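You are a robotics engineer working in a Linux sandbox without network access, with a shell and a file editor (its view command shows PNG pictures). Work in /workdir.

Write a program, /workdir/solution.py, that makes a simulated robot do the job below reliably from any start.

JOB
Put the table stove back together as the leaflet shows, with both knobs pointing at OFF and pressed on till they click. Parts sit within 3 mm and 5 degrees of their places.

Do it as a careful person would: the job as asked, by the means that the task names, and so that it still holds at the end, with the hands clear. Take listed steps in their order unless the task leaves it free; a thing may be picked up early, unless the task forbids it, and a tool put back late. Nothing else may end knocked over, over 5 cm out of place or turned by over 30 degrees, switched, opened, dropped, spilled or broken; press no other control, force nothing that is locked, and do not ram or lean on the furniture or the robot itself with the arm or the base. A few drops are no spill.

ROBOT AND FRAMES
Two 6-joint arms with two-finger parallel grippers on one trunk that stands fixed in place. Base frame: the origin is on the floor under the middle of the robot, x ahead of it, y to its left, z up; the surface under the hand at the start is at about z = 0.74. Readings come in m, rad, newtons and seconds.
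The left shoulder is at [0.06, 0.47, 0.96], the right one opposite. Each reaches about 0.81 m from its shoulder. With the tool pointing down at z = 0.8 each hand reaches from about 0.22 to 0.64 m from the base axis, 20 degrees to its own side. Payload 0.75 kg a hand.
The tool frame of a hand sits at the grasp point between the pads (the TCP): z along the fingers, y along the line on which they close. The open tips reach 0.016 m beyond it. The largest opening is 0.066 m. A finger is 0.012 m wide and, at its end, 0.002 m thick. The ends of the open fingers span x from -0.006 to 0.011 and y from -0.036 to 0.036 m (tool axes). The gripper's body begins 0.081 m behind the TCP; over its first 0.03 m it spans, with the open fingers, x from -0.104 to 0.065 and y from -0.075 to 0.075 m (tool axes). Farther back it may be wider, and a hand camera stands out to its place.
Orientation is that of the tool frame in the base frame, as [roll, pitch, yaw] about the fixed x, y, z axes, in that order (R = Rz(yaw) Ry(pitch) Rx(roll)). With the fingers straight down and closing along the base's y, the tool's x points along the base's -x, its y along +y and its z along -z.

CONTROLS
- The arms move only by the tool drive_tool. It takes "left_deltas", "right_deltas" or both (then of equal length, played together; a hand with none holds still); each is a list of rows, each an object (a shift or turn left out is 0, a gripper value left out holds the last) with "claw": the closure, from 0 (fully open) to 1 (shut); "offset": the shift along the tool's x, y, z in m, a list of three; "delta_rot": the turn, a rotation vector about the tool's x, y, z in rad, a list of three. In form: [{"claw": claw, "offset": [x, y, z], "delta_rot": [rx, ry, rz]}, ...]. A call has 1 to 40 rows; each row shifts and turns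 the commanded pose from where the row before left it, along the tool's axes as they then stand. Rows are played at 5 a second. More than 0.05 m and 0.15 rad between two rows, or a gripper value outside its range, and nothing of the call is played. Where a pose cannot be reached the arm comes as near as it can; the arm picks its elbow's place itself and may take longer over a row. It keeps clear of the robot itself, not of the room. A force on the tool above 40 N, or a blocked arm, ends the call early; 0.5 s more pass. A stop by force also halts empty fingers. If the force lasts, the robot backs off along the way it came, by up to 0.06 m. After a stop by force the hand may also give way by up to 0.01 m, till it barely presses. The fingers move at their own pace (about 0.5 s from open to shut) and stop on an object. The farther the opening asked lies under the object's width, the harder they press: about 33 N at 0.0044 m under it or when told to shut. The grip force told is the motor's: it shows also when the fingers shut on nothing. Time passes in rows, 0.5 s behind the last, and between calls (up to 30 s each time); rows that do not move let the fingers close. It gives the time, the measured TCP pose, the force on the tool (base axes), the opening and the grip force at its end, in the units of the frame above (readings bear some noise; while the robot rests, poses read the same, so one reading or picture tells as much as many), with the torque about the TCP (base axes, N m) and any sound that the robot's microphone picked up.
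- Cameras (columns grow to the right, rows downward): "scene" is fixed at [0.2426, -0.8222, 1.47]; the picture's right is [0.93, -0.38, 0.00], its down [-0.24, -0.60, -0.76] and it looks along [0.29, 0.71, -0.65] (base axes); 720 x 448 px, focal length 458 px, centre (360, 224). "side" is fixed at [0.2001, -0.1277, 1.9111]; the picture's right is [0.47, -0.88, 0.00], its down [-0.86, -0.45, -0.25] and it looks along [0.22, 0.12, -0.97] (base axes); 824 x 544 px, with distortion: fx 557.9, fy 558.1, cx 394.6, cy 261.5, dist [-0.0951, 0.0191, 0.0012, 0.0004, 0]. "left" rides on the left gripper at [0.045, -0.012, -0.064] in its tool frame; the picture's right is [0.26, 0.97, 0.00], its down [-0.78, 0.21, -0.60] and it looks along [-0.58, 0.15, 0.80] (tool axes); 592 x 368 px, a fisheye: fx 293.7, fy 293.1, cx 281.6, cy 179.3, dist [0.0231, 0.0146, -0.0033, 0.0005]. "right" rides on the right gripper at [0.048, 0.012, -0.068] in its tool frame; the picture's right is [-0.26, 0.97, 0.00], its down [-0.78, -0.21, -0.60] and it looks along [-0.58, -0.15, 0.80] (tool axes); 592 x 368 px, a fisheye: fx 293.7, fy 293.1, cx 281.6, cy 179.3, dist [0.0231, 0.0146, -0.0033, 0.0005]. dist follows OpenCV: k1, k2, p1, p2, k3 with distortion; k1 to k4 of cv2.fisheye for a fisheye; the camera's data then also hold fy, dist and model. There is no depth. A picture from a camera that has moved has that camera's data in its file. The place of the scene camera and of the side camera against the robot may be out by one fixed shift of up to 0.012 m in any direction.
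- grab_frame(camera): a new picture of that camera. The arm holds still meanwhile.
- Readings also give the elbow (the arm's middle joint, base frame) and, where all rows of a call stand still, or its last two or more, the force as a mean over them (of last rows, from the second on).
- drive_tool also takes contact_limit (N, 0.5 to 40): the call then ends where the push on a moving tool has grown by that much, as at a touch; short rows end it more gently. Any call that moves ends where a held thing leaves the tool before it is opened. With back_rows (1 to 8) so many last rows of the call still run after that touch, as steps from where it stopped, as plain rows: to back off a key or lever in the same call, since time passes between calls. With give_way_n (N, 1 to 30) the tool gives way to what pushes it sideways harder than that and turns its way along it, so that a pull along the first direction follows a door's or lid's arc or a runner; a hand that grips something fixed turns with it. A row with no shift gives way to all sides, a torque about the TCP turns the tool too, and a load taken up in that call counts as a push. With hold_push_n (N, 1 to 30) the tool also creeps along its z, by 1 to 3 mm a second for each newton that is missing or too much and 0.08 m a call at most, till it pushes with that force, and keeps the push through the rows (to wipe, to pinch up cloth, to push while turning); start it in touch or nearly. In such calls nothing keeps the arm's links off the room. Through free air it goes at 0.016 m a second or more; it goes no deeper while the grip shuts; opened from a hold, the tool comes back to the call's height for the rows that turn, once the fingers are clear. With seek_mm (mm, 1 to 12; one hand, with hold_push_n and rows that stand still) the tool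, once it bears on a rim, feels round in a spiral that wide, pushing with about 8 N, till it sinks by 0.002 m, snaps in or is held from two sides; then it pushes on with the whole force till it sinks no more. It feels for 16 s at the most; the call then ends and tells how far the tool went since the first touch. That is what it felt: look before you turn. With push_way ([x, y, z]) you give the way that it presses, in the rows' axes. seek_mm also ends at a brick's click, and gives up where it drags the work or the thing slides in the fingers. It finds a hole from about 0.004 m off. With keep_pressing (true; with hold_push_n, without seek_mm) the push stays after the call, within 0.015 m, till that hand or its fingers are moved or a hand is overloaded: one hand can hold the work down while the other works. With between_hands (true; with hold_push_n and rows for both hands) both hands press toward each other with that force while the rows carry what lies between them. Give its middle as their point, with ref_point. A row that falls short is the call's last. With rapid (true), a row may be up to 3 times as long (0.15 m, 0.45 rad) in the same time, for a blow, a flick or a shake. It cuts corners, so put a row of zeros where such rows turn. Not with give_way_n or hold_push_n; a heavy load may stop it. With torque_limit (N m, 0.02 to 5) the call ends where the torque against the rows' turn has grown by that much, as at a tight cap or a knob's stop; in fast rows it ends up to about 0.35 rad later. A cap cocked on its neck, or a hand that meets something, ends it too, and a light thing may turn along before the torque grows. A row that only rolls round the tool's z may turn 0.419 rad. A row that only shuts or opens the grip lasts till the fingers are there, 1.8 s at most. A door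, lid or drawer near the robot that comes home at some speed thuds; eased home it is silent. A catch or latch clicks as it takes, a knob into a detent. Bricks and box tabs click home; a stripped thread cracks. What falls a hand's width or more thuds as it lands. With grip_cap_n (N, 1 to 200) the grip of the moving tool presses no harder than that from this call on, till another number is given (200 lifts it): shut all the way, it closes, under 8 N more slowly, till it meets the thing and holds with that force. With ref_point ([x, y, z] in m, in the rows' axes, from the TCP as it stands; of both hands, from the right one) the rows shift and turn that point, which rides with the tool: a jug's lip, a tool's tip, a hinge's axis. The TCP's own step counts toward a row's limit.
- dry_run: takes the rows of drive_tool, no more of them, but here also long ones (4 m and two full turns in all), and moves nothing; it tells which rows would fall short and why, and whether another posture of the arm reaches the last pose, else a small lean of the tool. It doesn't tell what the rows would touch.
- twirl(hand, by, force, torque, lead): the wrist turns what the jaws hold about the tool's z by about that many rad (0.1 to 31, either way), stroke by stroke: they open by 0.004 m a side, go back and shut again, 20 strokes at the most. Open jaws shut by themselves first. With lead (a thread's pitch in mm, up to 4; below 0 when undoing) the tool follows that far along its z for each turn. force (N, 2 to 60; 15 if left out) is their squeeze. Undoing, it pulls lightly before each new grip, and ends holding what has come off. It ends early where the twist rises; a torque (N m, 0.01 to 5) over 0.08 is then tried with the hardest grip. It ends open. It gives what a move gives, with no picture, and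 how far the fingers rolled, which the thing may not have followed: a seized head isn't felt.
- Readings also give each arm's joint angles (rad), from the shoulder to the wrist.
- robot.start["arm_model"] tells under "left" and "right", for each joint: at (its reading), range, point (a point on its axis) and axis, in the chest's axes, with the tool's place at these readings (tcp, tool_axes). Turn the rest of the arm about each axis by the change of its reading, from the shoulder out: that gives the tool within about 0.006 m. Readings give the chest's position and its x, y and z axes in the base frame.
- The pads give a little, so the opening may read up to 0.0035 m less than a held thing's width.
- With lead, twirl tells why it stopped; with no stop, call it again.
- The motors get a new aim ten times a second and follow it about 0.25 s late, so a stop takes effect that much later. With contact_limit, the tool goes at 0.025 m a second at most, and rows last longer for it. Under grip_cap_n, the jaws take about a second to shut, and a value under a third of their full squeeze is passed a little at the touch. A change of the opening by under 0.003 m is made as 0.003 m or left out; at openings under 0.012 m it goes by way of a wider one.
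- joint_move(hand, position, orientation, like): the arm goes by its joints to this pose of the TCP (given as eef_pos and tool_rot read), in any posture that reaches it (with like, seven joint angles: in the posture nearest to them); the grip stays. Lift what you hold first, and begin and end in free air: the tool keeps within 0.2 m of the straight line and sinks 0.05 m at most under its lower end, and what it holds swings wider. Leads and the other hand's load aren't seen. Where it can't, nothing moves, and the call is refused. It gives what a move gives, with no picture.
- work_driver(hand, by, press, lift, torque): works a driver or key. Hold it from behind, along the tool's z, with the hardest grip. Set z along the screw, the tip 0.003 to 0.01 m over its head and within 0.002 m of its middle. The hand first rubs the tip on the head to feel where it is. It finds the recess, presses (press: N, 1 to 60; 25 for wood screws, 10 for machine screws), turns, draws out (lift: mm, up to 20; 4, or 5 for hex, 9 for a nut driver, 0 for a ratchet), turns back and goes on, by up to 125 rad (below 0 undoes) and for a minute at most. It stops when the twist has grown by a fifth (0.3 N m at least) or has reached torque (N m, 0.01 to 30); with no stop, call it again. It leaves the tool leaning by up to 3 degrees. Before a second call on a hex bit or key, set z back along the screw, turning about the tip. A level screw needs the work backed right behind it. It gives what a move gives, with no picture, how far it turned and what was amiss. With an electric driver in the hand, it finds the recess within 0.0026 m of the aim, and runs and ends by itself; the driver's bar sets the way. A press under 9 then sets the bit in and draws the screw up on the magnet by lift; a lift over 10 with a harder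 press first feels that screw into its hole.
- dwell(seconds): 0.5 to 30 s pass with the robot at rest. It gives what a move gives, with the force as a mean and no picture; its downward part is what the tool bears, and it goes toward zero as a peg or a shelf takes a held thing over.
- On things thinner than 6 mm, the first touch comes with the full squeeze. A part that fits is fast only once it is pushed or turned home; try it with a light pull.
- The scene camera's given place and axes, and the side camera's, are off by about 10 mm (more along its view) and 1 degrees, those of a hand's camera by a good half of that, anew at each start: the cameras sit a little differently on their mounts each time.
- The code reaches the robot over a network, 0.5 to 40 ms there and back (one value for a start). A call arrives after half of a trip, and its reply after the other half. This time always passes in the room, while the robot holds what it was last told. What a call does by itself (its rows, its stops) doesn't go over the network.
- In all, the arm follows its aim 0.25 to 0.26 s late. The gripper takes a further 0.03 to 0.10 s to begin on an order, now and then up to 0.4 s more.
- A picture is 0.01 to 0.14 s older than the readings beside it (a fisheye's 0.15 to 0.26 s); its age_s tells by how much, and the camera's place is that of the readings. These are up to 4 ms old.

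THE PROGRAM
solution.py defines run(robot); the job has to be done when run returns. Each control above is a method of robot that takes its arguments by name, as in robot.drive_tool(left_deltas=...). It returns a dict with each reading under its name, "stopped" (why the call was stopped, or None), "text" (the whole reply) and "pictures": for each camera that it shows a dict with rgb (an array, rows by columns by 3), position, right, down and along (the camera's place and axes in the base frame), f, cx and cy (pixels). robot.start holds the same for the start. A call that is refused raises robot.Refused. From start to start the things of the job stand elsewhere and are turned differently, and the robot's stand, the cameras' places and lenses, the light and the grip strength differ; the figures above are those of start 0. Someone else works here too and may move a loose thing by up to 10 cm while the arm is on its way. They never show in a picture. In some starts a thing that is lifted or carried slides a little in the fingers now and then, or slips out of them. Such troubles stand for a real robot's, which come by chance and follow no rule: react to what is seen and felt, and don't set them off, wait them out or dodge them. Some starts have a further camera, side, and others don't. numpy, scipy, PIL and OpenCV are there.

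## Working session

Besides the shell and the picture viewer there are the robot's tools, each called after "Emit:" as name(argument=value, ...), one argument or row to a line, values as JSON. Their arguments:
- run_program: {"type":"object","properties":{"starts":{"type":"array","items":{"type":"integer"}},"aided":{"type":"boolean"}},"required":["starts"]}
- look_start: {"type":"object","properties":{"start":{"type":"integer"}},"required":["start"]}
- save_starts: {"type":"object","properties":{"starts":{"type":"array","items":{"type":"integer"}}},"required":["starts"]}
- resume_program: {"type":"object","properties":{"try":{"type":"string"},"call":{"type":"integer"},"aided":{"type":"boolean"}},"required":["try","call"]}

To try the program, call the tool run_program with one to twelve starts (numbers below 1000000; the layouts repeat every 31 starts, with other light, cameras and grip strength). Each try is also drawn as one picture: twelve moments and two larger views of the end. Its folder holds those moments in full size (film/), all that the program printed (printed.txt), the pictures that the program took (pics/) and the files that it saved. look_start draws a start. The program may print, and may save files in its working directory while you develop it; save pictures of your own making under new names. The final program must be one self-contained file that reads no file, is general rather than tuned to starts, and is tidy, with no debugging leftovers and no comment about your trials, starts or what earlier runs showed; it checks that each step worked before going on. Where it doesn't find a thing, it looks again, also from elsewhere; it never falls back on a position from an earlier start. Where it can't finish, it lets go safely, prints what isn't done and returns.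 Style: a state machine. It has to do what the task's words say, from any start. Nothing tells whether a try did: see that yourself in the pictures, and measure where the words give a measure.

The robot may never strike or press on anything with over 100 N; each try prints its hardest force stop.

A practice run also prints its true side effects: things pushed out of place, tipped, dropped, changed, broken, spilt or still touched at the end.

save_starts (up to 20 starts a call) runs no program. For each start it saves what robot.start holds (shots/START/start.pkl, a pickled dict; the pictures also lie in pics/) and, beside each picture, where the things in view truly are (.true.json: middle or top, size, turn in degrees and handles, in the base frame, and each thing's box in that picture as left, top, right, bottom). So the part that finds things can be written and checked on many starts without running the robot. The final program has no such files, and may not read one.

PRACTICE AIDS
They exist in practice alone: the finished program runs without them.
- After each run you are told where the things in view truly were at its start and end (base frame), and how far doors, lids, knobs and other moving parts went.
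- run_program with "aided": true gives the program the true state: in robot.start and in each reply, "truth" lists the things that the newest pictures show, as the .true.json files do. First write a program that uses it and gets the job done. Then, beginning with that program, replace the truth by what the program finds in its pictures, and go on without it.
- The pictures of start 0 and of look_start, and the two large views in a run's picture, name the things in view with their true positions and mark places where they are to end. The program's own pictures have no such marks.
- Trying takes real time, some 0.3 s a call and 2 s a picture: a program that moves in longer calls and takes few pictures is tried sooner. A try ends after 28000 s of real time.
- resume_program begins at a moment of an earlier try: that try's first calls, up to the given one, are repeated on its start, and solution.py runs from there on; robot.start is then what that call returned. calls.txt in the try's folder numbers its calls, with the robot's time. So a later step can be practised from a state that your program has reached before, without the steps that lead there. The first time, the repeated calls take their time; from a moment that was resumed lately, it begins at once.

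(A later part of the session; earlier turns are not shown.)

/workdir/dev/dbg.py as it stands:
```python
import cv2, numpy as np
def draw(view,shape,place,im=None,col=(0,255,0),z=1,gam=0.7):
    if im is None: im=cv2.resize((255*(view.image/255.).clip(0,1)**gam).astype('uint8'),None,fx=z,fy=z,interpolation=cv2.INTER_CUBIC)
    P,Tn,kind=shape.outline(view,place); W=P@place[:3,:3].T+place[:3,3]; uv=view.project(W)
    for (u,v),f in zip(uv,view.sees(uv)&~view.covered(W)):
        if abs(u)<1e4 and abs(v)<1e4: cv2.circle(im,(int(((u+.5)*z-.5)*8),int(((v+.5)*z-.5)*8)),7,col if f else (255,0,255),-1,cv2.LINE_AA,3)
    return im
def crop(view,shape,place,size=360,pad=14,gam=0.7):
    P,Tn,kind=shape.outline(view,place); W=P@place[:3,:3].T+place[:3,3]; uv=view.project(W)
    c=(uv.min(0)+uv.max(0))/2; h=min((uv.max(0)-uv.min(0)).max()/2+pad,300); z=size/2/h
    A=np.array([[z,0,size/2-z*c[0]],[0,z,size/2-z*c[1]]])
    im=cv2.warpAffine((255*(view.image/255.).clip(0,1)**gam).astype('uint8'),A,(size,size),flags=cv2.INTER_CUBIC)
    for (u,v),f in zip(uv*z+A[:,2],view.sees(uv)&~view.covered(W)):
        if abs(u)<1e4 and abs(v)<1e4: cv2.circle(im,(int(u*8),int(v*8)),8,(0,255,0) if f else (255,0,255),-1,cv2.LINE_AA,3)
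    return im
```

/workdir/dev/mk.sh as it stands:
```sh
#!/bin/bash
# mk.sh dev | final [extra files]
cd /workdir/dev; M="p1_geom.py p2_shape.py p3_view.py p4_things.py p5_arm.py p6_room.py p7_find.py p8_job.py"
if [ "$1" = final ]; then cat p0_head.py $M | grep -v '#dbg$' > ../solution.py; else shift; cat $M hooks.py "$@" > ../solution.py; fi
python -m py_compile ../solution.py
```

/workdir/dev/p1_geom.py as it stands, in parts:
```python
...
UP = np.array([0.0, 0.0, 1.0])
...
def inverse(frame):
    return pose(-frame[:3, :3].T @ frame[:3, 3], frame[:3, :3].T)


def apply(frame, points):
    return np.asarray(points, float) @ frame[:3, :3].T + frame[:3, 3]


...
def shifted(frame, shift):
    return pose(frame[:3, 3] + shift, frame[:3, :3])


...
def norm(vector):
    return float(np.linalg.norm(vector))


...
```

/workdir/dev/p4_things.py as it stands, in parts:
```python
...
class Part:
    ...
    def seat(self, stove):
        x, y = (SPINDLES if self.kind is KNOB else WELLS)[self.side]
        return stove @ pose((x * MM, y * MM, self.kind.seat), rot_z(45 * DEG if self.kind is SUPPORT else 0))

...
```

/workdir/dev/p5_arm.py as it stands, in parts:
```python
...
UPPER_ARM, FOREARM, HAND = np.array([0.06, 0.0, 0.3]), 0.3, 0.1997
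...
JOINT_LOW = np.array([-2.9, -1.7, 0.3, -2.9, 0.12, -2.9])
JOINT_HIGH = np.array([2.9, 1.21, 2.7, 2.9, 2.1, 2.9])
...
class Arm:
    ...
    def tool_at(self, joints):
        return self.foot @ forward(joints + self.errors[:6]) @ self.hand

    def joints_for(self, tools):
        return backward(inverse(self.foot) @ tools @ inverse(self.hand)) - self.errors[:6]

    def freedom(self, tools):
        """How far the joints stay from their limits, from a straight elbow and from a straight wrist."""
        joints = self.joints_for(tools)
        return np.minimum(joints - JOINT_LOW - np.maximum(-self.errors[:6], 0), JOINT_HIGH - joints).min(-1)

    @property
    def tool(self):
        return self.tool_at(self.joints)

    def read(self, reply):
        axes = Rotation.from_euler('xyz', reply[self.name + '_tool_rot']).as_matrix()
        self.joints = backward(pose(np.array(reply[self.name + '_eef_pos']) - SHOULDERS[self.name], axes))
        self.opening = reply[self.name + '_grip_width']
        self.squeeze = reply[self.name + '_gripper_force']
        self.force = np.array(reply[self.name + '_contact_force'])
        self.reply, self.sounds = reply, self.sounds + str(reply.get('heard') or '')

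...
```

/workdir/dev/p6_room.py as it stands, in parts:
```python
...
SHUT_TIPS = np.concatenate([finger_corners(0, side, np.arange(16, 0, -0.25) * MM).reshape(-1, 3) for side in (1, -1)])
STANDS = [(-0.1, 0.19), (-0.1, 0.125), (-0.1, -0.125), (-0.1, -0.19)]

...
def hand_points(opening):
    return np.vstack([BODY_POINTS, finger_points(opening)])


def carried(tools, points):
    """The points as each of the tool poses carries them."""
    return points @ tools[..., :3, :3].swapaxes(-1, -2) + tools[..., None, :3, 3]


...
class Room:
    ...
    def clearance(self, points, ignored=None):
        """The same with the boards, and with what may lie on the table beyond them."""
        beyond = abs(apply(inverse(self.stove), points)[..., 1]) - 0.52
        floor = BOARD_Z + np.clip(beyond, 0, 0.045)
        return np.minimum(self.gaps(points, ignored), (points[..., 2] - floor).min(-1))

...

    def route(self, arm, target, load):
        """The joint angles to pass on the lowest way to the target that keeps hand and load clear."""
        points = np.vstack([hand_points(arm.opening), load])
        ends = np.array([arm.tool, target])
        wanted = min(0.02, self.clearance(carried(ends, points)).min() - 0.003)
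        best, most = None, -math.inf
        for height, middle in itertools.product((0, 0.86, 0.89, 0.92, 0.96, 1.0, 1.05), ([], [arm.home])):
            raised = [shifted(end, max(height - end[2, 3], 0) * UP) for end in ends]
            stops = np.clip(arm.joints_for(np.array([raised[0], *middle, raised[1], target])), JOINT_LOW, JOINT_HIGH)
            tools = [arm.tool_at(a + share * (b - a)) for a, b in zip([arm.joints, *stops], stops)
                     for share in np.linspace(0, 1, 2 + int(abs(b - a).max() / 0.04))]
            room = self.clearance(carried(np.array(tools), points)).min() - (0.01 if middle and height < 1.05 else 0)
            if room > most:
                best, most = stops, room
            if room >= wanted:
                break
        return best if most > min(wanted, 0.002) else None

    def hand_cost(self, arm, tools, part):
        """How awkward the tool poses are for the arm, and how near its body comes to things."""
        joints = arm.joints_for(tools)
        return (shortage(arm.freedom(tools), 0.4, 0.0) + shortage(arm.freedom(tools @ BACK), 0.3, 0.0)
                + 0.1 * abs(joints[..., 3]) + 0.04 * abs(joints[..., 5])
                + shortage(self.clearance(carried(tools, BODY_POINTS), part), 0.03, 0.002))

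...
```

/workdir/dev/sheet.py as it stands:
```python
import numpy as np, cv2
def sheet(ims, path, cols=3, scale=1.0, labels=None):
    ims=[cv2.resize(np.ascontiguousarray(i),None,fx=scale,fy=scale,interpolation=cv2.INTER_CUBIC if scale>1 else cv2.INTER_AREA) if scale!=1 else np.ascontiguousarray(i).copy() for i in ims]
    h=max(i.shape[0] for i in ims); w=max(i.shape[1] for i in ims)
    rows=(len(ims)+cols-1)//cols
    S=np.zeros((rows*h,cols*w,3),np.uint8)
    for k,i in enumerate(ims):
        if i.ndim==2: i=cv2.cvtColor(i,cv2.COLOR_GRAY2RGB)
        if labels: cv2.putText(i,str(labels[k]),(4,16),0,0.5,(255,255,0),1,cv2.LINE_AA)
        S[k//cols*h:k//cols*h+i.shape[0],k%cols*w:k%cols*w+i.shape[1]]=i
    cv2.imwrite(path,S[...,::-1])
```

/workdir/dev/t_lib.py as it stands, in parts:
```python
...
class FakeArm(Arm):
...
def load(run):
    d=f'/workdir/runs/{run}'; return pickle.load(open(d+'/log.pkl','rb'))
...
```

```bash
cd /workdir/dev; cat p4_things.py p3_view.py
```

```text
# ---------------------------------------------------------------------------
# The stove and its parts. The stove's frame lies in the middle of its top,
# x pointing to OFF; a part's frame lies in the middle of its foot.
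# ---------------------------------------------------------------------------

TABLE_Z, BOARD_Z, STOVE_Z = 0.740, 0.748, 0.808
STOVE_CORNERS = np.array([(-130, -235, 0), (130, -235, 0), (130, 235, 0), (-130, 235, 0)]) * MM
WELLS = {'left': (25.2, 122.4), 'right': (25.2, -122.4)}
SPINDLES = {'left': (-96.8, 33.1), 'right': (-96.8, -33.1)}
JET_RADII = {'left': 7.1, 'right': 9.1}
BOWL_WALL = np.array([(2, 45), (14, 58.5), (18.6, 62)]) * MM  # heights and radii of its inside
LUG = (64.5, 64.5)  # four lugs stand round each well, on its diagonals


def stove_shape(filled=()):
    """filled names the sides whose well has got its bowl."""
    shape = Shape()
    shape.mark(STOVE_CORNERS[:, :2] / MM, 0, (14, 24, 14, 24), ANY)
    for side, (x, y) in SPINDLES.items():
        shape.mark([(-78, y - 1.2), (-55.4, y - 1.2), (-55.4, y + 1.2), (-78, y + 1.2)], 0, (5, 1, 5, 1), DARK)
        shape.cylinder(2.7, 0, 15.1, 6, BRASS, centre=(x, y), ends=(1,))
        shape.cylinder(JET_RADII[side], -12, 2, 14, BRASS, fillet=1.5, centre=WELLS[side], ends=(1,))
        if side not in filled:
            shape.circle(66.55, -0.45, 48, 1, DARK, DARK, centre=WELLS[side])
    return shape


def jet_shape(side):
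    shape = Shape()
    shape.cylinder(JET_RADII[side], -12, 2, 24, BRASS, fillet=1.5, ends=(1,))
    return shape


def bowl_shape():
    shape = Shape()
    shape.circle(75, 18.6, 72, 1, ANY, ANY)
    shape.circle(63.6, 18.6, 56, 1, ANY, ANY, wall=-1)
    shape.circle(20.7, 2, 28, 1, ANY, ANY, wall=-1)
    shape.screens = [(np.zeros(2), 0.075, 0.016, 0.0186), (np.zeros(2), 0.055, 0, 0.016)]
    return shape


def burner_shape(radius):
    shape = Shape()
    shape.cylinder(radius, 30, 41, 40, BRASS, fillet=0.2)
    shape.cylinder(17, 0, 30, 24, ANY, ends=(-1,), fillet=1)
    shape.circle(13.45, 41, 20, 1, ANY, wall=-1)
    shape.paint(BRASS, [((radius + 13.45) / 2, 41, 1), (radius, 35.5, 0), ((radius + 17) / 2, 30, -1)])
    return shape


def cap_shape(radius):
    shape = Shape()
    shape.cylinder(radius, 6.5, 14, 48, DARK, LIGHT, fillet=2, ends=(1,))
    shape.circle(radius, 6.5, 48, -1, DARK, fillet=2)
    shape.paint(DARK, [(radius - 3, 14, 1), (radius, 10, 0), (radius - 3, 6.5, -1)])
    return shape


def support_shape():
    shape = Shape()
    for facing, z in ((1, 7.1), (-1, 0)):
        shape.circle(87, z, 56, facing, DARK)
        shape.circle(82.1, z, 56, facing, DARK, wall=-1)
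    corners = [(37.4, 31.8), (80.9, 26), (80.9, 9), (86.8, 9), (86.8, 34), (83, 38), (37.4, 37)]
    for k in range(4):
        shape.plate(corners, (6, 3, 0, 4, 0, 7, 1), 4.7, k * math.pi / 2, DARK)
    return shape


def knob_shape():
    shape = Shape()
    shape.cylinder(17, 0, 18, 36, DARK, fillet=1.5)
    shape.mark([(2.4, -1.5), (14.6, -1.5), (14.6, 1.5), (2.4, 1.5)], 29, (6, 2, 6, 2), LIGHT)
    shape.paint(DARK, [(12, 18, 1), (17, 9, 0)])
    return shape


PAD = np.array([4.5, 0, 12]) * MM
ALL_TURNS = np.array([pose(axes=rot_z(k * DEG)) for k in range(0, 360, 10)])
TURNS_BETWEEN_LUGS = np.array([pose(axes=rot_z(k * DEG)) for k in range(0, 360, 10) if abs(k % 90 - 45) > 10])


def tool_axes(heading, lean=0.0, roll=0.0):
    """Fingers down, leaning toward the heading, with the camera under the leaning hand."""
    return rot_z(heading) @ rot_y(-lean) @ rot_x(roll) @ np.diag([-1.0, 1.0, -1.0])


def grasp_at(point, heading, lean, roll=0.0):
    """The tool's pose with its pads at the point."""
    axes = tool_axes(heading, lean, roll)
    return pose(np.array(point) * MM - axes @ PAD, axes)


def leaning_grasps(most, point_at, headings=(0,)):
    """Grasps (the tool as the part is taken, carried and set down, and a cost) that lean more and more."""
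    grasps = []
    for heading, lean in itertools.product(headings, np.arange(0, most + 1, 5) * DEG):
        grasp = grasp_at(point_at(lean), heading, lean)
        grasps.append((grasp, grasp, grasp, 0.3 * lean + 0.6 * lean ** 2))
    return grasps


def bowl_grasps():
    """One finger deep inside the wall and one under the flange: the bowl hangs between three points."""
    grasps = []
    for side, take, give in itertools.product((1, -1), (25, 30), (30, 35, 40)):
        stages = ((-60 - 0.04 * take, 9.1 + 0.1 * take, take), (-59.7, 13.4, 52.5), (-61, 13.5, give))
        tools = [grasp_at((0, y, z), (1 - side) * math.pi / 2, 0, side * roll * DEG) for y, z, roll in stages]
        grasps.append((*tools, 0.02 * (take - 25) + 0.02 * abs(give - 35)))
    return grasps


class Kind:
    """What is known of a kind of part (sizes in mm).

    profile: the radii and heights of its hull. tilts: the ways in which it rests, in degrees.
    repeat: the turn about its axis that leaves it the same, 0 where it is round.
    widths: the openings at which it is held. opening: the opening with which the hand goes over it.
    mouth, seat: the heights of its foot over the stove where it first meets it and where it is home."""

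    def __init__(self, name, shape, profile, tilts, repeat, grasps, widths, opening, mouth, seat):
        self.name, self.family, self.shape, self.profile = name, name.split()[-1], shape, np.array(profile) * MM
        self.radius, self.height = self.profile.max(0)
        self.hull = np.array([rot_z(k * math.pi / 6) @ [r, 0, z] for r, z in self.profile for k in range(12)])
        self.middle = self.height / 2 * UP
        self.tilts, self.repeat = np.array(tilts) * DEG, repeat * DEG
        self.turns = ALL_TURNS[::repeat // 10 or 1]
        self.takes, self.holds, self.gives, self.costs = (np.array(column) for column in zip(*grasps))
        self.widths, self.opening = np.array(widths) * MM, opening * MM
        self.mouth, self.seat = mouth * MM, seat * MM

    def resting(self, spot, axes):
        """The part's frame when it rests so turned, its middle over a spot on a level face."""
        place = pose(spot - axes @ self.middle * [1, 1, 0], axes)
        return shifted(place, -(self.hull @ axes[2]).min() * UP)

    def postures(self, spot):
        """The part resting over a spot in all the ways that it can."""
        yaws = np.arange(0, self.repeat, 15 * DEG) if self.repeat else [0]
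        return [self.resting(spot, rot_z(way) @ rot_y(tilt) @ rot_z(yaw)) for tilt in self.tilts
                for way in np.arange(0, 360, 20 if tilt else 360) * DEG for yaw in (yaws[::6] if tilt else yaws)]


def burner_kind(size, radius):
    lying = math.atan2(30, radius - 17) / DEG
    return Kind(size + ' burner', burner_shape(radius), [(17, 0), (radius, 30), (radius, 41)],
                (0, 16, lying - 14, lying), 0, leaning_grasps(90, lambda lean: (0, 0, 35.5)),
                (2 * radius - 4, 2 * radius + 1.5), 66, 2.5, -23)


def cap_kind(size, radius):
    return Kind(size + ' cap', cap_shape(radius), [(12, 0), (radius, 6.5), (radius, 14)],
                (0, math.atan2(6.5, radius - 11) / DEG), 0,
                leaning_grasps(65, lambda lean: (0, 0, 7 + 4 * math.cos(lean) + 5 * math.sin(lean))),
                (2 * radius - 4, 2 * radius + 1.5), 66, 17.8, 11)


BOWL = Kind('drip bowl', bowl_shape(), [(45, 0), (75, 16.6), (75, 18.6)], (0,), 0, bowl_grasps(), (0.6, 15), 22, 10, -16.6)
BURNERS = {'left': burner_kind('small', 23), 'right': burner_kind('large', 29)}
CAPS = {'left': cap_kind('small', 23), 'right': cap_kind('large', 29)}
SUPPORT = Kind('pan support', support_shape(), [(87, 0), (87, 38)], (0,), 90,
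               leaning_grasps(60, lambda lean: (-48, 0, 33)), (2.5, 7), 26, 8, 0)
KNOB = Kind('knob', knob_shape(), [(17, 0), (17, 29)], (0,), 360,
            leaning_grasps(45, lambda lean: (0, 0, 22.3 + 4 * math.cos(lean) + 5 * math.sin(lean)), (0, math.pi)),
            (6, 11), 26, 16, 1.5)


class Part:
    """A part, the side on which it belongs, and its place in the room (None while that is unknown)."""

    def __init__(self, kind, side):
        self.kind, self.side = kind, side
        self.place, self.score, self.last_seen = None, 0, None
        self.seated, self.clicked, self.centred = False, False, kind is not BOWL
        self.tries, self.failures, self.pushes = 0, [], []

    def __str__(self):
        return f'{self.side} {self.kind.name}'

    def start(self):
        """The part's frame for a grasp: level if it is nearly so, and, if it is round, with a level y axis."""
        axes = self.place[:3, :3]
        if self.kind.radius < 0.04 and tilt_of(self.place) < 7 * DEG:
            axes = levelled(self.place)[:3, :3]
        if not self.kind.repeat:
            tilted = tilt_of(pose(axes=axes)) > 7 * DEG
            axes = swing(UP, axes[:, 2]) @ rot_z(math.atan2(axes[1, 2], axes[0, 2]) if tilted else 0)
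        top = self.kind.height * UP
        return pose(apply(self.place, top) - axes @ top, axes)

    def seat(self, stove):
        x, y = (SPINDLES if self.kind is KNOB else WELLS)[self.side]
        return stove @ pose((x * MM, y * MM, self.kind.seat), rot_z(45 * DEG if self.kind is SUPPORT else 0))

    def sits(self, stove, slack=0.0045):
        """Whether the part, as last seen, is in its seat."""
        if self.place is None:
            return False
        seen = inverse(self.seat(stove)) @ self.place
        off = apply(seen, self.kind.height * UP) - self.kind.height * UP
        turned = abs(wrap(yaw_of(seen), self.kind.repeat)) if self.kind.repeat else 0
        return (norm(off[:2]) < slack and abs(off[2]) < 0.0048 and turned < 4.5 * DEG
                and tilt_of(seen) < (2.5 if self.kind.radius > 0.04 else 8) * DEG)


def parts_in_order():
    steps = ({'left': BOWL, 'right': BOWL}, BURNERS, CAPS, {'left': SUPPORT, 'right': SUPPORT}, {'left': KNOB, 'right': KNOB})
    return [Part(kind, side) for step in steps for side, kind in step.items()]

# ---------------------------------------------------------------------------
# Pictures of the hand cameras, and the fitting of shapes to them
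# ---------------------------------------------------------------------------

FINGER_SECTIONS = np.array([  # z, then the spans in x and, from the tip's inner face, in y
    (16, -0.3, 9.5, 0, 2.1), (-18, -12.7, 16.3, 3.4, 16.8), (-22, -14, 24, 3.8, 22), (-30, -17, 29, 4.6, 28),
    (-44, -22, 30, 6, 34), (-66, -30, 20, 8, 50)]) * MM


def finger_corners(opening, side, depths):
    """The four corners of a finger's section at each of the depths, in the tool frame."""
    spans = [np.interp(-depths, -FINGER_SECTIONS[:, 0], FINGER_SECTIONS[:, k]) for k in range(5)]
    return np.stack([np.stack([spans[x], side * (opening / 2 + spans[y]), spans[0]], 1)
                     for x in (1, 2) for y in (3, 4)], 1)


class Fingers:
    """The outline of the fingers, by which a camera's place on its hand is found."""

    @staticmethod
    def outline(view, _):
        points, tangents = [], []
        for side in (1, -1):
            near, far = (np.array([x, side * view.opening / 2, 0.016]) for x in (0.0095, -0.0003))
            outer = near + [0, side * 0.0021, 0]
            back, inner = np.array([0.2, side * 0.432, -1]), np.array([-0.363, side * 0.1, -1])
            for start, end, count in ((outer + 0.024 * back, outer + 0.001 * back, 14),
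                                      (0.88 * near + 0.12 * far, 0.12 * near + 0.88 * far, 6),
                                      (far + 0.002 * inner, far + 0.05 * inner, 16)):
                points.append(np.linspace(start, end, count))
                tangents.append(np.tile(side * unit(end - start), (count, 1)))
        points = np.concatenate(points)
        return points, np.concatenate(tangents), np.full(len(points), DARK)


class View:
    """One fisheye picture. camera is its pose in the room; clear marks the pixels that may be trusted."""

    def __init__(self, picture, opening):
        self.opening = opening
        self.image = cv2.GaussianBlur(picture['rgb'].astype(np.float32), (0, 0), 0.7)
        self.focal = np.array([picture['f'], picture['fy']])
        self.centre = np.array([picture['cx'], picture['cy']])
        self.lens = np.array(picture['dist'])
        left, _, right = np.linalg.svd(np.array([picture['right'], picture['down'], picture['along']]).T)
        self.camera = pose(picture['position'], left @ right)
        rows, columns = np.mgrid[:self.image.shape[0], :self.image.shape[1]]
        self.field = np.hypot(columns - self.centre[0], rows - self.centre[1]) < 1.1 * self.focal[0]
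        self.field[:3] = self.field[-30:] = self.field[:, :3] = self.field[:, -3:] = False
        self.clear = self.field
        self.covers = []
        self.slopes = {}
        red, green, blue = np.moveaxis(self.image, -1, 0)
        warmth, brightness = (red - blue) / (red + blue + 1), self.image.mean(-1)
        self.colours = {BRASS: np.maximum(1.4 * (warmth > 0.37), 0.85 * ((red > 230) & (green > 205))),
                        DARK: (warmth < 0.3) & (brightness < 0.62 * np.percentile(brightness[self.field], 80))}

    def pixels(self, points):
        """Where points in the camera's frame show."""
        radius = np.hypot(points[..., 0], points[..., 1]) + 1e-12
        angle = np.arctan2(radius, points[..., 2])
        square, k = angle * angle, self.lens
        scale = angle * (1 + square * (k[0] + square * (k[1] + square * (k[2] + square * k[3])))) / radius
        return points[..., :2] * scale[..., None] * self.focal + self.centre

    def project(self, points):
        return self.pixels(apply(inverse(self.camera), points))

    def cells(self, pixels):
        rows, columns = self.clear.shape
        return (np.clip(np.rint(pixels[..., 1]), 0, rows - 1).astype(int),
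                np.clip(np.rint(pixels[..., 0]), 0, columns - 1).astype(int))

    def sees(self, pixels):
        return self.clear[self.cells(pixels)]

    def mask_fingers(self, mount):
        mask = np.zeros(self.clear.shape, np.uint8)
        for side in (1, -1):
            corners = finger_corners(self.opening, side, np.arange(0.016, -0.0661, -0.002))
            corners = np.rint(self.pixels(apply(inverse(mount), corners))).astype(np.int32)
            for k in range(len(corners) - 1):
                cv2.fillConvexPoly(mask, cv2.convexHull(corners[k:k + 2].reshape(-1, 2)), 1)
        self.clear = self.field & (cv2.dilate(mask, np.ones((7, 7), np.uint8)) == 0)

    def covered(self, points):
        """Which points of the room lie behind one of the covers, the other things that are in view."""
        hidden = np.zeros(len(points), bool)
        for shape, place in self.covers:
            back = inverse(place)
            hidden |= shape.hides(apply(back, points), apply(back, self.camera[:3, 3]), foreign=True)
        return hidden

    def pixels_and_normals(self, points, tangents):
        pixels = self.pixels(points)
        along = unit(self.pixels(points + 1e-4 * tangents) - pixels)
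        return pixels, np.stack([-along[..., 1], along[..., 0]], -1)

    def edges(self, pixels, normals, kinds, reach):
        """Offsets and strengths of the three best edges of the wanted contrast along each normal."""
        steps = np.arange(-reach - 1.5, reach + 1.6, 0.5)
        lines = pixels[:, None] + steps[None, :, None] * normals[:, None]
        along = np.stack([normals[:, 1], -normals[:, 0]], -1)[:, None]
        profile = sum(cv2.remap(self.image, (lines + aside * along).astype(np.float32), None, cv2.INTER_LINEAR,
                                borderMode=cv2.BORDER_REPLICATE) for aside in (-1.2, 0, 1.2)) / 3
        response = contrast((profile[:, :-4] - profile[:, 4:]) / 2, kinds[:, None])
        before, here, after = response[:, :-2], response[:, 1:-1], response[:, 2:]
        peak = (here > before) & (here >= after) & (here > 1.2) & self.sees(lines[:, 3:-3])
        offsets = steps[3:-3] + 0.25 * (before - after) / np.minimum(before - 2 * here + after, -1e-6)
        strengths = np.where(peak, here, 0)
        best = np.argsort(-strengths, 1)[:, :3]
        return np.take_along_axis(np.where(peak, offsets, 0), best, 1), np.take_along_axis(strengths, best, 1)

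    def tint(self, shape, places):
        """At each of the places, which differ by shifts alone: how far the shape's surface shows its colour."""
        if shape.colour is None:
            return np.ones(len(places))
        points = shape.painted(self, places[0])
        cells = self.cells(self.project(points @ places[0, :3, :3].T + places[:, None, :3, 3]))
        clear = self.clear[cells]
        return np.minimum(((self.colours[shape.colour][cells] * clear).sum(1) + 0.3) / (0.87 * clear.sum(1) + 0.6), 1)

    def scan(self, outline, places, blur):
        """A quick score of an outline at each of many places in the room."""
        if blur not in self.slopes:
            soft = cv2.GaussianBlur(np.log(self.image + 25), (0, 0), blur) * (blur * 0.3)
            self.slopes[blur] = cv2.Sobel(soft, -1, 1, 0), cv2.Sobel(soft, -1, 0, 1)
        across, down = self.slopes[blur]
        points, tangents, kinds = outline
        scores = []
        for first in range(0, len(places), 1000):
            seen = inverse(self.camera) @ places[first:first + 1000]
            axes = seen[:, :3, :3].transpose(0, 2, 1)
            pixels, normals = self.pixels_and_normals(points @ axes + seen[:, None, :3, 3], tangents @ axes)
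            cells = self.cells(pixels)
            rightward, downward = across[cells], down[cells]
            inward = contrast(-rightward * normals[..., :1] - downward * normals[..., 1:], kinds)
            sideways = contrast(rightward * normals[..., 1:] - downward * normals[..., :1], ANY)
            scores.append(((inward - sideways) / (abs(inward) + sideways + 0.1) * self.clear[cells]).mean(1))
        return np.concatenate(scores)


class Fit:
    """A fitted place, the information behind it, and how many of the edges in view were met."""

    def __init__(self, place, information=None, met=0, shown=0, total=1):
        self.place, self.information, self.met = place, information, met
        self.quality, self.shown = met / max(shown, 1), shown / max(total, 1)
        self.score = met / (shown + 15)


def nearest_edges(offsets, strengths, shifts, scale):
    misses = offsets - shifts[:, None]
    weights = strengths / (strengths + 4) * np.sqrt(strengths / (strengths.max(1, keepdims=True) + 1e-6))
    weights = weights / (1 + (misses / scale) ** 2) ** 2
    best = np.arange(len(shifts)), weights.argmax(1)
    return misses[best], weights[best]


def fit(views, shape, place, shift, turn, reaches=(8, 5, 3, 2), prior=None):
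    """Moves a place until the shape's outline lies on edges in the views.

    shift and turn tell how far the truth may be from the prior, along and about the room's axes."""
    prior = place if prior is None else prior
    to_room = np.kron(np.eye(2), prior[:3, :3])
    stiffness = to_room.T @ np.diag(1 / np.concatenate([np.ones(3) * shift, np.ones(3) * turn]) ** 2) @ to_room
    for reach in reaches:
        found, total = [], 0
        for view in views:
            seen = inverse(view.camera) @ place
            points, tangents, kinds = shape.outline(view, place)
            pixels, normals = view.pixels_and_normals(apply(seen, points), tangents @ seen[:3, :3].T)
            use = view.sees(pixels) & ~view.covered(apply(place, points))
            total += len(use)
            if use.sum() >= 4:
                points, pixels, normals = points[use], pixels[use], normals[use]
                moved = view.pixels(apply(seen, points + 1e-5 * np.eye(3)[:, None]))
                gain = ((moved - pixels) * normals).sum(-1).T / 1e-5
                found.append((np.hstack([gain, np.cross(points, gain)]), *view.edges(pixels, normals, kinds[use], reach)))
        if not found:
            return Fit(place)
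        gains, offsets, strengths = (np.concatenate(column) for column in zip(*found))
        step, strain = np.zeros(6), difference(prior, place)
        for scale in (1, 0.7, 0.5, 0.4):
            misses, weights = nearest_edges(offsets, strengths, gains @ step, scale * reach)
            information = (gains.T * weights) @ gains
            step += np.linalg.solve(information + stiffness, (gains.T * weights) @ misses - stiffness @ (strain + step))
        place = nudged(place, step)
    return Fit(place, information, int(((abs(misses) < 1) & (weights > 0.1)).sum()), len(misses), total)


def grid(frame, xs, ys, zs=(0,), yaws=(0,)):
    """The frame, shifted along the room's axes and turned about the vertical in all of these ways."""
    shifts = np.stack(np.meshgrid(xs, ys, zs), -1).reshape(-1, 3)
    places = np.repeat([pose(frame[:3, 3], rot_z(yaw) @ frame[:3, :3]) for yaw in yaws], len(shifts), 0)
    places[:, :3, 3] += np.tile(shifts, (len(yaws), 1))
    return places


def span(reach, step):
    count = round(reach / step)
    return np.arange(-count, count + 1) * step


def peaks(places, scores, count, apart):
    """The best places that lie apart from one another."""
    found, scores = [], scores.copy()
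    while len(found) < count and scores.max() > 0:
        found.append(places[scores.argmax()])
        scores[np.linalg.norm(places[:, :3, 3] - found[-1][:3, 3], axis=1) < apart] = 0
    return found
```

```bash
cd /workdir/dev; cat p1_geom.py p2_shape.py; cat t_r.py; cat n.sh; cat t_end.py
```

```text
import itertools
import math

import cv2
import numpy as np
from scipy.spatial.transform import Rotation

# ---------------------------------------------------------------------------
# Poses: 4 x 4 matrices, lengths in metres, angles in radians
# ---------------------------------------------------------------------------

UP = np.array([0.0, 0.0, 1.0])
DEG = math.pi / 180
MM = 0.001


def rot(vector):
    return cv2.Rodrigues(np.asarray(vector, float))[0]


def rotvec(matrix):
    return Rotation.from_matrix(matrix).as_rotvec()


def rot_x(angle):
    c, s = math.cos(angle), math.sin(angle)
    return np.array([[1.0, 0, 0], [0, c, -s], [0, s, c]])


def rot_y(angle):
    c, s = math.cos(angle), math.sin(angle)
    return np.array([[c, 0, s], [0, 1.0, 0], [-s, 0, c]])


def rot_z(angle):
    c, s = math.cos(angle), math.sin(angle)
    return np.array([[c, -s, 0], [s, c, 0], [0, 0, 1.0]])


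def pose(position=(0, 0, 0), axes=None):
    result = np.eye(4)
    result[:3, 3] = position
    if axes is not None:
        result[:3, :3] = axes
    return result


def inverse(frame):
    return pose(-frame[:3, :3].T @ frame[:3, 3], frame[:3, :3].T)


def apply(frame, points):
    return np.asarray(points, float) @ frame[:3, :3].T + frame[:3, 3]


def nudged(frame, step):
    """The frame shifted by step[:3] and turned by step[3:], both in its own axes."""
    return frame @ pose(step[:3], rot(step[3:]))


def difference(frame, other):
    """The step that nudges the frame onto the other."""
    between = inverse(frame) @ other
    return np.concatenate([between[:3, 3], rotvec(between[:3, :3])])


def shifted(frame, shift):
    return pose(frame[:3, 3] + shift, frame[:3, :3])


def blend(start, end, share):
    turn = rotvec(start[:3, :3].T @ end[:3, :3])
    return pose(start[:3, 3] + share * (end[:3, 3] - start[:3, 3]), start[:3, :3] @ rot(share * turn))


def norm(vector):
    return float(np.linalg.norm(vector))


def unit(vector):
    return vector / (np.linalg.norm(vector, axis=-1, keepdims=True) + 1e-12)


def wrap(angle, period=2 * math.pi):
    return (angle + period / 2) % period - period / 2


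def tilt_of(frame):
    return math.acos(max(-1.0, min(1.0, frame[2, 2])))


def swing(start, end):
    """The shortest turn that takes one direction to another."""
    axis = np.cross(start, end)
    if norm(axis) < 1e-9 and start @ end < 0:
        return rot(unit(np.cross(start, [0.6, 0.7, 0.3])) * math.pi)
    return rot(unit(axis) * math.atan2(norm(axis), start @ end))


def levelled(frame):
    return pose(frame[:3, 3], swing(frame[:3, 2], UP) @ frame[:3, :3])


def yaw_of(frame):
    axes = levelled(frame)
    return math.atan2(axes[1, 0], axes[0, 0])


# ---------------------------------------------------------------------------
# Shapes: the edges by which each thing is known in a picture (sizes in mm)
# ---------------------------------------------------------------------------

NONE, ANY, DARK, LIGHT, BRASS = range(-1, 4)


def contrast(slopes, kinds):
    """How well changes of colour across edges, inward, suit their kinds. Brass is yellow, or else it glares."""
    brighter = slopes.mean(-1)
    brass = np.maximum(slopes @ np.float32([0.6, 0.4, -1]), 0.7 * brighter)
    return np.choose(kinds, [np.sqrt((slopes * slopes).mean(-1)), -brighter, brighter, brass])


class Shape:
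    """Points on edges, each with the normals of its two faces and the contrast that it shows."""

    def __init__(self):
        self.table = np.zeros((0, 18))
        self.cylinders, self.screens = [], []
        self.colour, self.surface, self.normals = None, np.zeros((0, 3)), np.zeros((0, 3))

    def paint(self, colour, rings):
        """Rings (radius, z, rise of the normal) of points on the surface that show a colour."""
        spokes = [(rot_z(k * math.pi / 4)[:, 0], *ring) for ring in rings for k in range(8)]
        self.colour = colour
        self.surface = np.array([radius * out + z * UP for out, radius, z, _ in spokes]) * MM
        self.normals = np.array([rise * UP if rise else out for out, _, _, rise in spokes])

    def painted(self, view, place):
        """The coloured points that face the camera."""
        eye = apply(inverse(place), view.camera[:3, 3])
        return self.surface[((unit(eye - self.surface) * self.normals).sum(1) > 0.3) & ~self.hides(self.surface, eye)]

    def add(self, points, tangents, face_a, face_b, outward, fillet, rim, crease):
        """rim is the contrast where one face is in view, crease where both are."""
        rows = np.zeros((len(points), 18))
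        for k, value in enumerate((points * MM, tangents, face_a, face_b, outward)):
            rows[:, 3 * k:3 * k + 3] = value
        rows[:, 15:] = fillet * MM, rim, crease
        self.table = np.vstack([self.table, rows])

    def circle(self, radius, z, count, facing, rim, crease=NONE, wall=1, fillet=0.0, centre=(0, 0)):
        """The edge between a level face (facing up or down) and a wall that faces out (1) or in (-1)."""
        angle = (np.arange(count) + 0.5) * 2 * math.pi / count
        radial = np.stack([np.cos(angle), np.sin(angle), 0 * angle], 1)
        points = np.array([*centre, z - facing * fillet]) + (radius - wall * fillet) * radial
        self.add(points, np.cross(UP, radial), facing * UP, wall * radial, wall * radial + facing * UP,
                 fillet, rim, crease)

    def cylinder(self, radius, low, high, count, rim, crease=NONE, fillet=0.0, centre=(0, 0), ends=(1, -1)):
        for facing in ends:
            self.circle(radius, high if facing > 0 else low, count, facing, rim, crease, 1, fillet, centre)
        self.cylinders.append((np.array(centre) * MM, radius * MM, low * MM, high * MM, rim))

    def line(self, start, end, count, face_a, face_b, rim, crease=NONE, fillet=0.0, outward=None):
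        start, end, face_a, face_b = (np.array(v, float) for v in (start, end, face_a, face_b))
        share = (np.arange(count)[:, None] + 0.5) / count
        points = start + share * (end - start) - fillet * (face_a + face_b)
        self.add(points, unit(end - start), face_a, face_b, face_a + face_b if outward is None else outward,
                 fillet, rim, crease)

    def mark(self, corners, z, counts, contrast):
        """A flat mark on a level face; its corners run anticlockwise."""
        for k, count in enumerate(counts):
            start, end = np.array([*corners[k], z]), np.array([*corners[(k + 1) % len(corners)], z])
            self.line(start, end, count, UP, UP, NONE, contrast, outward=np.cross(end - start, UP))

    def plate(self, corners, counts, thickness, heading, contrast, fillet=0.0):
        """An upright plate; its corners (along the heading, up) run anticlockwise."""
        along, across = rot_z(heading)[:, 0], rot_z(heading)[:, 1]
        for k, count in enumerate(counts):
            start, end = (c[0] * along + c[1] * UP for c in (corners[k], corners[(k + 1) % len(corners)]))
            for side in (across, -across):
                half = side * thickness / 2
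                self.line(start + half, end + half, count, side, unit(np.cross(across, end - start)), contrast,
                          fillet=fillet)

    def outline(self, view, place):
        """Points, tangents and contrasts of the edges that face the camera; the inside is on the left."""
        table, eye = self.table, apply(inverse(place), view.camera[:3, 3])
        sight = unit(table[:, :3] - eye)
        shown = ((sight * table[:, 6:9]).sum(1) < 0).astype(int) + ((sight * table[:, 9:12]).sum(1) < 0)
        kinds = np.choose(shown, [NONE, table[:, 16], table[:, 17]]).astype(int)
        normal = unit(np.cross(sight, table[:, 3:6]))
        outward = np.where((shown == 2)[:, None] & (table[:, 15:16] == 0), table[:, 12:15] - table[:, 6:9] * (
            table[:, 12:15] * table[:, 6:9]).sum(1, keepdims=True), table[:, 12:15])
        sign = np.sign((normal * outward).sum(1, keepdims=True))
        bulge = np.where((shown == 1)[:, None], normal * sign, unit(table[:, 12:15]))
        points, tangents, kinds = [table[:, :3] + bulge * table[:, 15:16]], [table[:, 3:6] * sign], [kinds]
        for centre, radius, low, high, rim in self.cylinders:
            toward = eye[:2] - centre
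            if norm(toward) > 1.3 * radius and high - low > 5 * MM:
                heights = np.linspace(low + 2 * MM, high - 2 * MM, max(2, round((high - low) / (3 * MM))))
                for side in (1, -1):
                    angle = math.atan2(toward[1], toward[0]) + side * math.acos(radius / norm(toward))
                    points.append(np.array([*centre, 0]) + radius * rot_z(angle)[:, 0] + heights[:, None] * UP)
                    tangents.append(np.tile(side * UP, (len(heights), 1)))
                    kinds.append(np.full(len(heights), rim))
        points, tangents, kinds = np.concatenate(points), np.concatenate(tangents), np.concatenate(kinds)
        keep = (kinds != NONE) & ~self.hides(points, eye)
        return points[keep], tangents[keep], kinds[keep]

    def hides(self, points, eye, foreign=False):
        """Which points lie behind the shape's cylinders, or, if they are not its own, behind its screens."""
        margin = (1.5 if foreign else -0.8) * MM
        ray = eye - points
        rise = np.where(abs(ray[:, 2]) < 1e-9, 1e-9, ray[:, 2])
        hidden = np.zeros(len(points), bool)
        for centre, radius, low, high, *_ in self.cylinders + self.screens * foreign:
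            enter, leave = np.sort([(low - margin - points[:, 2]) / rise, (high + margin - points[:, 2]) / rise], 0)
            enter, leave = np.maximum(enter, 0), np.minimum(leave, 1)
            offset, flat = points[:, :2] - centre, ray[:, :2]
            nearest = np.clip(-(offset * flat).sum(1) / ((flat * flat).sum(1) + 1e-12), enter, leave)
            hidden |= (enter < leave) & (np.linalg.norm(offset + nearest[:, None] * flat, axis=1) < radius + margin)
        return hidden

exec(open('/workdir/dev/t_lib.py').read())
np.set_printoptions(precision=2)
for run,i in (('030_start18',51),('030_start20',53),('030_start25',52),('030_start25',56)):
    L=load(run); a=FakeArm('left',L['arms']['left'][0]); a.joints=L['pics'][i]['joints']; a.opening=.0045
    r=Room(); r.stove=L['stove']
    for p in r.parts[:6]: p.place=p.seat(r.stove)
    p=r.parts[6]; p.place=None; k=[k for k in L['keeps'] if k['pic']==i][0]; held=inverse(k['place'])@a.tool
    goals=p.seat(r.stove)@p.kind.turns; T=goals@held; t=T[r.hand_cost(a,T,p).argmin()]; t=shifted(t,.026*UP)
    print(run,a.joints,a.tool[:3,3],'->',t[:3,3],a.errors[:6])
    for j in r.route(a,t,apply(inverse(held),p.kind.hull)): print('   ',j,a.tool_at(j)[:3,3])
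    for p2,(n,pl,_,_) in zip(r.parts,L['parts']): pass
    load_=apply(inverse(held),p.kind.hull); points=np.vstack([hand_points(a.opening),load_]); ends=np.array([a.tool,t]); print('  ends',r.clearance(carried(ends,points))*1000)
    for height in (0, 0.86, 0.89, 0.92, 0.96, 1.0, 1.05):
        raised = [shifted(end, max(height - end[2, 3], 0) * UP) for end in ends]
        stops = np.clip(a.joints_for(np.array([raised[0], raised[1], t])), JOINT_LOW, JOINT_HIGH)
        tools = [a.tool_at(x + share * (b - x)) for x, b in zip([a.joints, *stops], stops) for share in np.linspace(0, 1, 2 + int(abs(b - x).max() / 0.04))]
        c=r.clearance(carried(np.array(tools), points))*1000; print('  H',height,f'{c.min():.0f} at {c.argmin()}/{len(c)}',stops[:,2])
#!/bin/bash
# n.sh run [pattern]
for r in /workdir/runs/$1; do echo "== $r"; grep -v -E '   stove (left|right)|^ *[0-9]+ p[0-9-]+ (choose|approach|carry|let_go|withdraw|set_down|lay_bowl|press|survey|calibrate) |adopt' $r/notes.txt | awk '!(/  plan / && prev==$4$5$6){print} /  plan /{prev=$4$5$6}' | sed -E 's/^ *[0-9]+ //; s/ +/ /g; s/\[ /[/g; s/ \]/]/g' | grep -E "${2:-.}"; done
exec(open('/workdir/dev/t_lib.py').read())
import collections
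R=collections.defaultdict(list)
for run in sorted(glob.glob('runs/'+sys.argv[1]+'_start*')):
    L=load(run.split('/')[1]); last={}
    for e in L['pics']:
        T=e['truth'] or []; st=[t for t in T if t['name']=='table stove']
        if not st: continue
        S=pose([*st[0]['centre'][:2],STOVE_Z],rot_z((st[0]['yaw']+90)*DEG))
        for t in T:
            c=apply(inverse(S),t['centre'])*1000; sg=np.sign(c[1]); c[:2]-=(-96,33*sg) if t['name']=='stove knob' else (26,122.4*sg)
            if norm(c[:2])<8 and t['name'] in NAMES.values() and c[2]<21: last[t['name'].replace('small ','').replace('large ',''),sg]=c[:2]
    for (n,sg),c in last.items(): R[n].append(c)
for n,c in R.items():
    c=np.array(c); print(n,len(c),'mean',c.mean(0),'r',np.sort(np.hypot(*c.T))[-20:])
print(np.array(R['drip bowl']).T)
```

```bash
cd /workdir/dev; cat t_lib.py; python - <<'E'
import re
s=open('p5_arm.py').read()
s=s.replace('''    @property
    def tool(self):
''','''    def wrist(self, tool):
        """The wrist's place, from the shoulder."""
        return apply(tool, [0, 0, -HAND]) - self.foot[:3, 3]

    def drawn_in(self, tool, reach):
        """The tool pose, shifted level till the wrist is within that reach of the shoulder."""
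        x, y, z = self.wrist(tool)
        return shifted(tool, min(math.sqrt(max(reach ** 2 - z ** 2, 0)) / math.hypot(x, y) - 1, 0) * np.array([x, y, 0]))

    @property
    def tool(self):
''')
open('p5_arm.py','w').write(s)
s=open('p6_room.py').read()
a=s.index('    def route(self'); b=s.index('    def hand_cost(')
s=s[:a]+'''    def route(self, arm, target, load):
        """The joint angles to pass on the first of the ways to the target that keeps hand and load clear."""
        points = np.vstack([hand_points(arm.opening), load])
        ends = np.array([arm.tool, target])
        at_ends = self.clearance(carried(ends, points))
        best, most = None, 0.002
        for height, reach in WAYS:
            first, last = (arm.drawn_in(shifted(end, max(height - end[2, 3], 0) * UP), max(norm(arm.wrist(end)), 0.595))
                           for end in ends)
            halfway = arm.tool_at(arm.joints_for(np.array([first, last])).mean(0))
            middle = [arm.home] if reach is None else [arm.drawn_in(halfway, reach)] * (norm(arm.wrist(halfway)) > reach)
            stops = np.clip(arm.joints_for(np.array([first, *middle, last, target])), JOINT_LOW, JOINT_HIGH)
            tools = np.array([arm.tool_at(a + share * (b - a)) for a, b in zip([arm.joints, *stops], stops)
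                              for share in np.linspace(0, 1, 2 + int(abs(b - a).max() / 0.04))])
            unavoidable = (at_ends - 0.003 + 0.25 * np.linalg.norm(tools[:, None, :3, 3] - ends[:, :3, 3], axis=2)).min(1)
            rooms = self.clearance(carried(tools, points))
            room = rooms[rooms < unavoidable].min(initial=0.02)
            if room >= 0.02:
                return stops
            if room > most:
                best, most = stops, room + 0.002
        return best

'''+s[b:]
s=s.replace('''STANDS = [''','''# Ways through the air: the least height, and the wrist's reach halfway (None: by way of the hand's home)
WAYS = [*itertools.product((0, 0.86, 0.89, 0.92, 0.96, 1.0), (0.7, 0.53, 0.45)), (0.92, None), (1.0, None), (1.05, None)]
STANDS = [''')
open('p6_room.py','w').write(s)
E
cat > t_r.py <<'E'
exec(open('/workdir/dev/t_lib.py').read())
np.set_printoptions(precision=2)
for run,i in (('030_start18',51),('030_start20',53),('030_start25',52),('030_start25',56)):
    L=load(run); a=FakeArm('left',L['arms']['left'][0]); a.joints=L['pics'][i]['joints']; a.opening=.0045
    r=Room(); r.stove=L['stove']
    for p in r.parts[:6]: p.place=p.seat(r.stove)
    p=r.parts[6]; p.place=None; k=[k for k in L['keeps'] if k['pic']==i][0]; held=inverse(k['place'])@a.tool
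    goals=p.seat(r.stove)@p.kind.turns; T=goals@held; t=T[r.hand_cost(a,T,p).argmin()]; t=shifted(t,.026*UP)
    print(run,a.joints,a.tool[:3,3],'->',t[:3,3])
    for j in r.route(a,t,apply(inverse(held),p.kind.hull)): print('   ',j,a.tool_at(j)[:3,3])
E
export OMP_NUM_THREADS=1; ./mk.sh dev; cd /workdir; python dev/t_r.py
```

```text
import sys,pickle,time,os
for f in ('p1_geom','p2_shape','p3_view','p4_things','p5_arm','p6_room','p7_find'): exec(open(f'/workdir/dev/{f}.py').read())
sys.path.insert(0,'/workdir'); sys.path.insert(0,'/workdir/dev'); os.chdir('/workdir')
from summ2 import truth
from sheet import sheet
from dbg import draw,crop
np.set_printoptions(suppress=True,precision=1,linewidth=170)
NAMES={'drip bowl':'drip bowl','small burner':'small burner','large burner':'large burner','small cap':'small burner cap','large cap':'large burner cap','pan support':'pan support','knob':'stove knob'}
def survey(s):
    d=pickle.load(open(f'runs/011_start{s}/survey.pkl','rb')); views=[]
    for n in ('left','right'):
        a=Arm.__new__(Arm); a.name=n; e,a.mount,a.told_mount=d['arms'][n]; a.set_errors(e)
        for p,o in d['raw'][n][6:]: a.opening=o; views.append(a.view_of({'pictures':{n:p}}))
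    return views,d['stove']
class FakeArm(Arm):
    def __init__(s,n,e=None):
        s.name=n; s.set_errors(np.zeros(17) if e is None else e); s.home=pose([0.3,SHOULDERS[n][1],1.03],tool_axes(0)); s.joints=s.joints_for(s.home); s.opening=.066
def true_place(t,kind,way=None):
    yaw=(t['yaw']+90)*DEG; ax=rot_z(yaw)
    if t['tilt']: ax=rot_z(yaw if way is None else way)@rot_y(t['tilt']*DEG)@(rot_z(yaw-way) if way is not None else np.eye(3))
    return pose(np.array(t['centre'])-ax@kind.middle,ax)
def true_room(s,way=None):
    T=truth(s); r=Room(); st=[t for t in T if t['name']=='table stove'][0]; r.stove=pose([*st['centre'][:2],STOVE_Z],rot_z((st['yaw']+90)*DEG))
    for p in r.parts:
        t=max((t for t in T if t['name']==NAMES[p.kind.name]),key=lambda t:t['centre'][1]*(1 if p.side=='left' else -1)); p.place=true_place(t,p.kind,way)
    return r
def lean_of(T): return math.acos(-T[2,2])/DEG
import glob
KINDS={k.name:k for k in (BOWL,*BURNERS.values(),*CAPS.values(),SUPPORT,KNOB)}
def load(run):
    d=f'/workdir/runs/{run}'; return pickle.load(open(d+'/log.pkl','rb'))
def getview(L,i):
    e=L['pics'][i]; p=dict(e['pic']); p['rgb']=cv2.imdecode(p['rgb'],1); v=View(p,e['opening']); v.camera=e['camera']; v.mask_fingers(e['mount']); v.tool=e['camera']@inverse(e['mount']); v.index=i; return v
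def true_parts(L,i):
    """(kind, place, tilt) in the program's frame for the things in picture i (tilt direction unknown)"""
    T=L['pics'][i]['truth'] or []; st=[t for e in L['pics'] if e['truth'] for t in e['truth'] if t['name']=='table stove'][0]
    W=L['stove']@inverse(pose([st['centre'][0]+.0005,st['centre'][1],STOVE_Z],rot_z((st['yaw']+90)*DEG))); inv={v:k for k,v in NAMES.items()}
    return [(KINDS[inv[t['name']]],apply(W,t['centre']),t) for t in T if t['name'] in inv]
030_start18 [-0.09  0.79  1.16  0.04  0.81 -0.26] [0.66 0.43 0.83] -> [0.6  0.11 0.88]
    [-0.09  0.69  1.03  0.03  1.03 -0.25] [0.66 0.43 0.92]
    [-0.33  0.6   1.21 -0.04  0.93 -0.  ] [0.62 0.28 0.92]
    [-0.56  0.87  0.72 -0.11  1.12  0.22] [0.6  0.11 0.92]
    [-0.56  0.89  0.82 -0.12  1.    0.24] [0.6  0.11 0.88]
030_start20 [-0.28  0.74  1.24  0.32  0.92 -0.9 ] [0.63 0.36 0.83] -> [0.56 0.06 0.88]
    [-0.28  0.64  1.13  0.28  1.14 -0.83] [0.63 0.36 0.92]
    [-0.48  0.32  1.67  0.15  0.83 -0.39] [0.51 0.26 0.92]
    [-0.69  0.83  0.81 -0.03  1.09  0.14] [0.56 0.06 0.92]
    [-0.69  0.85  0.9  -0.03  0.98  0.15] [0.56 0.06 0.88]
030_start25 [-0.06  0.78  1.13 -0.01  1.11 -0.36] [0.61 0.44 0.83] -> [0.55 0.16 0.88]
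    [-0.06  0.7   0.99 -0.01  1.34 -0.36] [0.61 0.44 0.92]
    [-0.31  0.58  1.19 -0.04  1.21 -0.05] [0.57 0.31 0.92]
    [-0.55  0.76  0.88 -0.06  1.3   0.25] [0.55 0.16 0.92]
    [-0.55  0.78  0.97 -0.07  1.19  0.26] [0.55 0.16 0.88]
030_start25 [-0.06  0.8   1.1  -0.05  1.2  -0.29] [0.6  0.43 0.83] -> [0.55 0.16 0.88]
    [-0.06  0.71  0.96 -0.05  1.42 -0.3 ] [0.6  0.43 0.92]
    [-0.31  0.58  1.19 -0.05  1.29 -0.03] [0.55 0.31 0.92]
    [-0.56  0.85  0.71 -0.04  1.47  0.24] [0.55 0.16 0.92]
    [-0.56  0.86  0.82 -0.04  1.34  0.24] [0.55 0.16 0.88]
```

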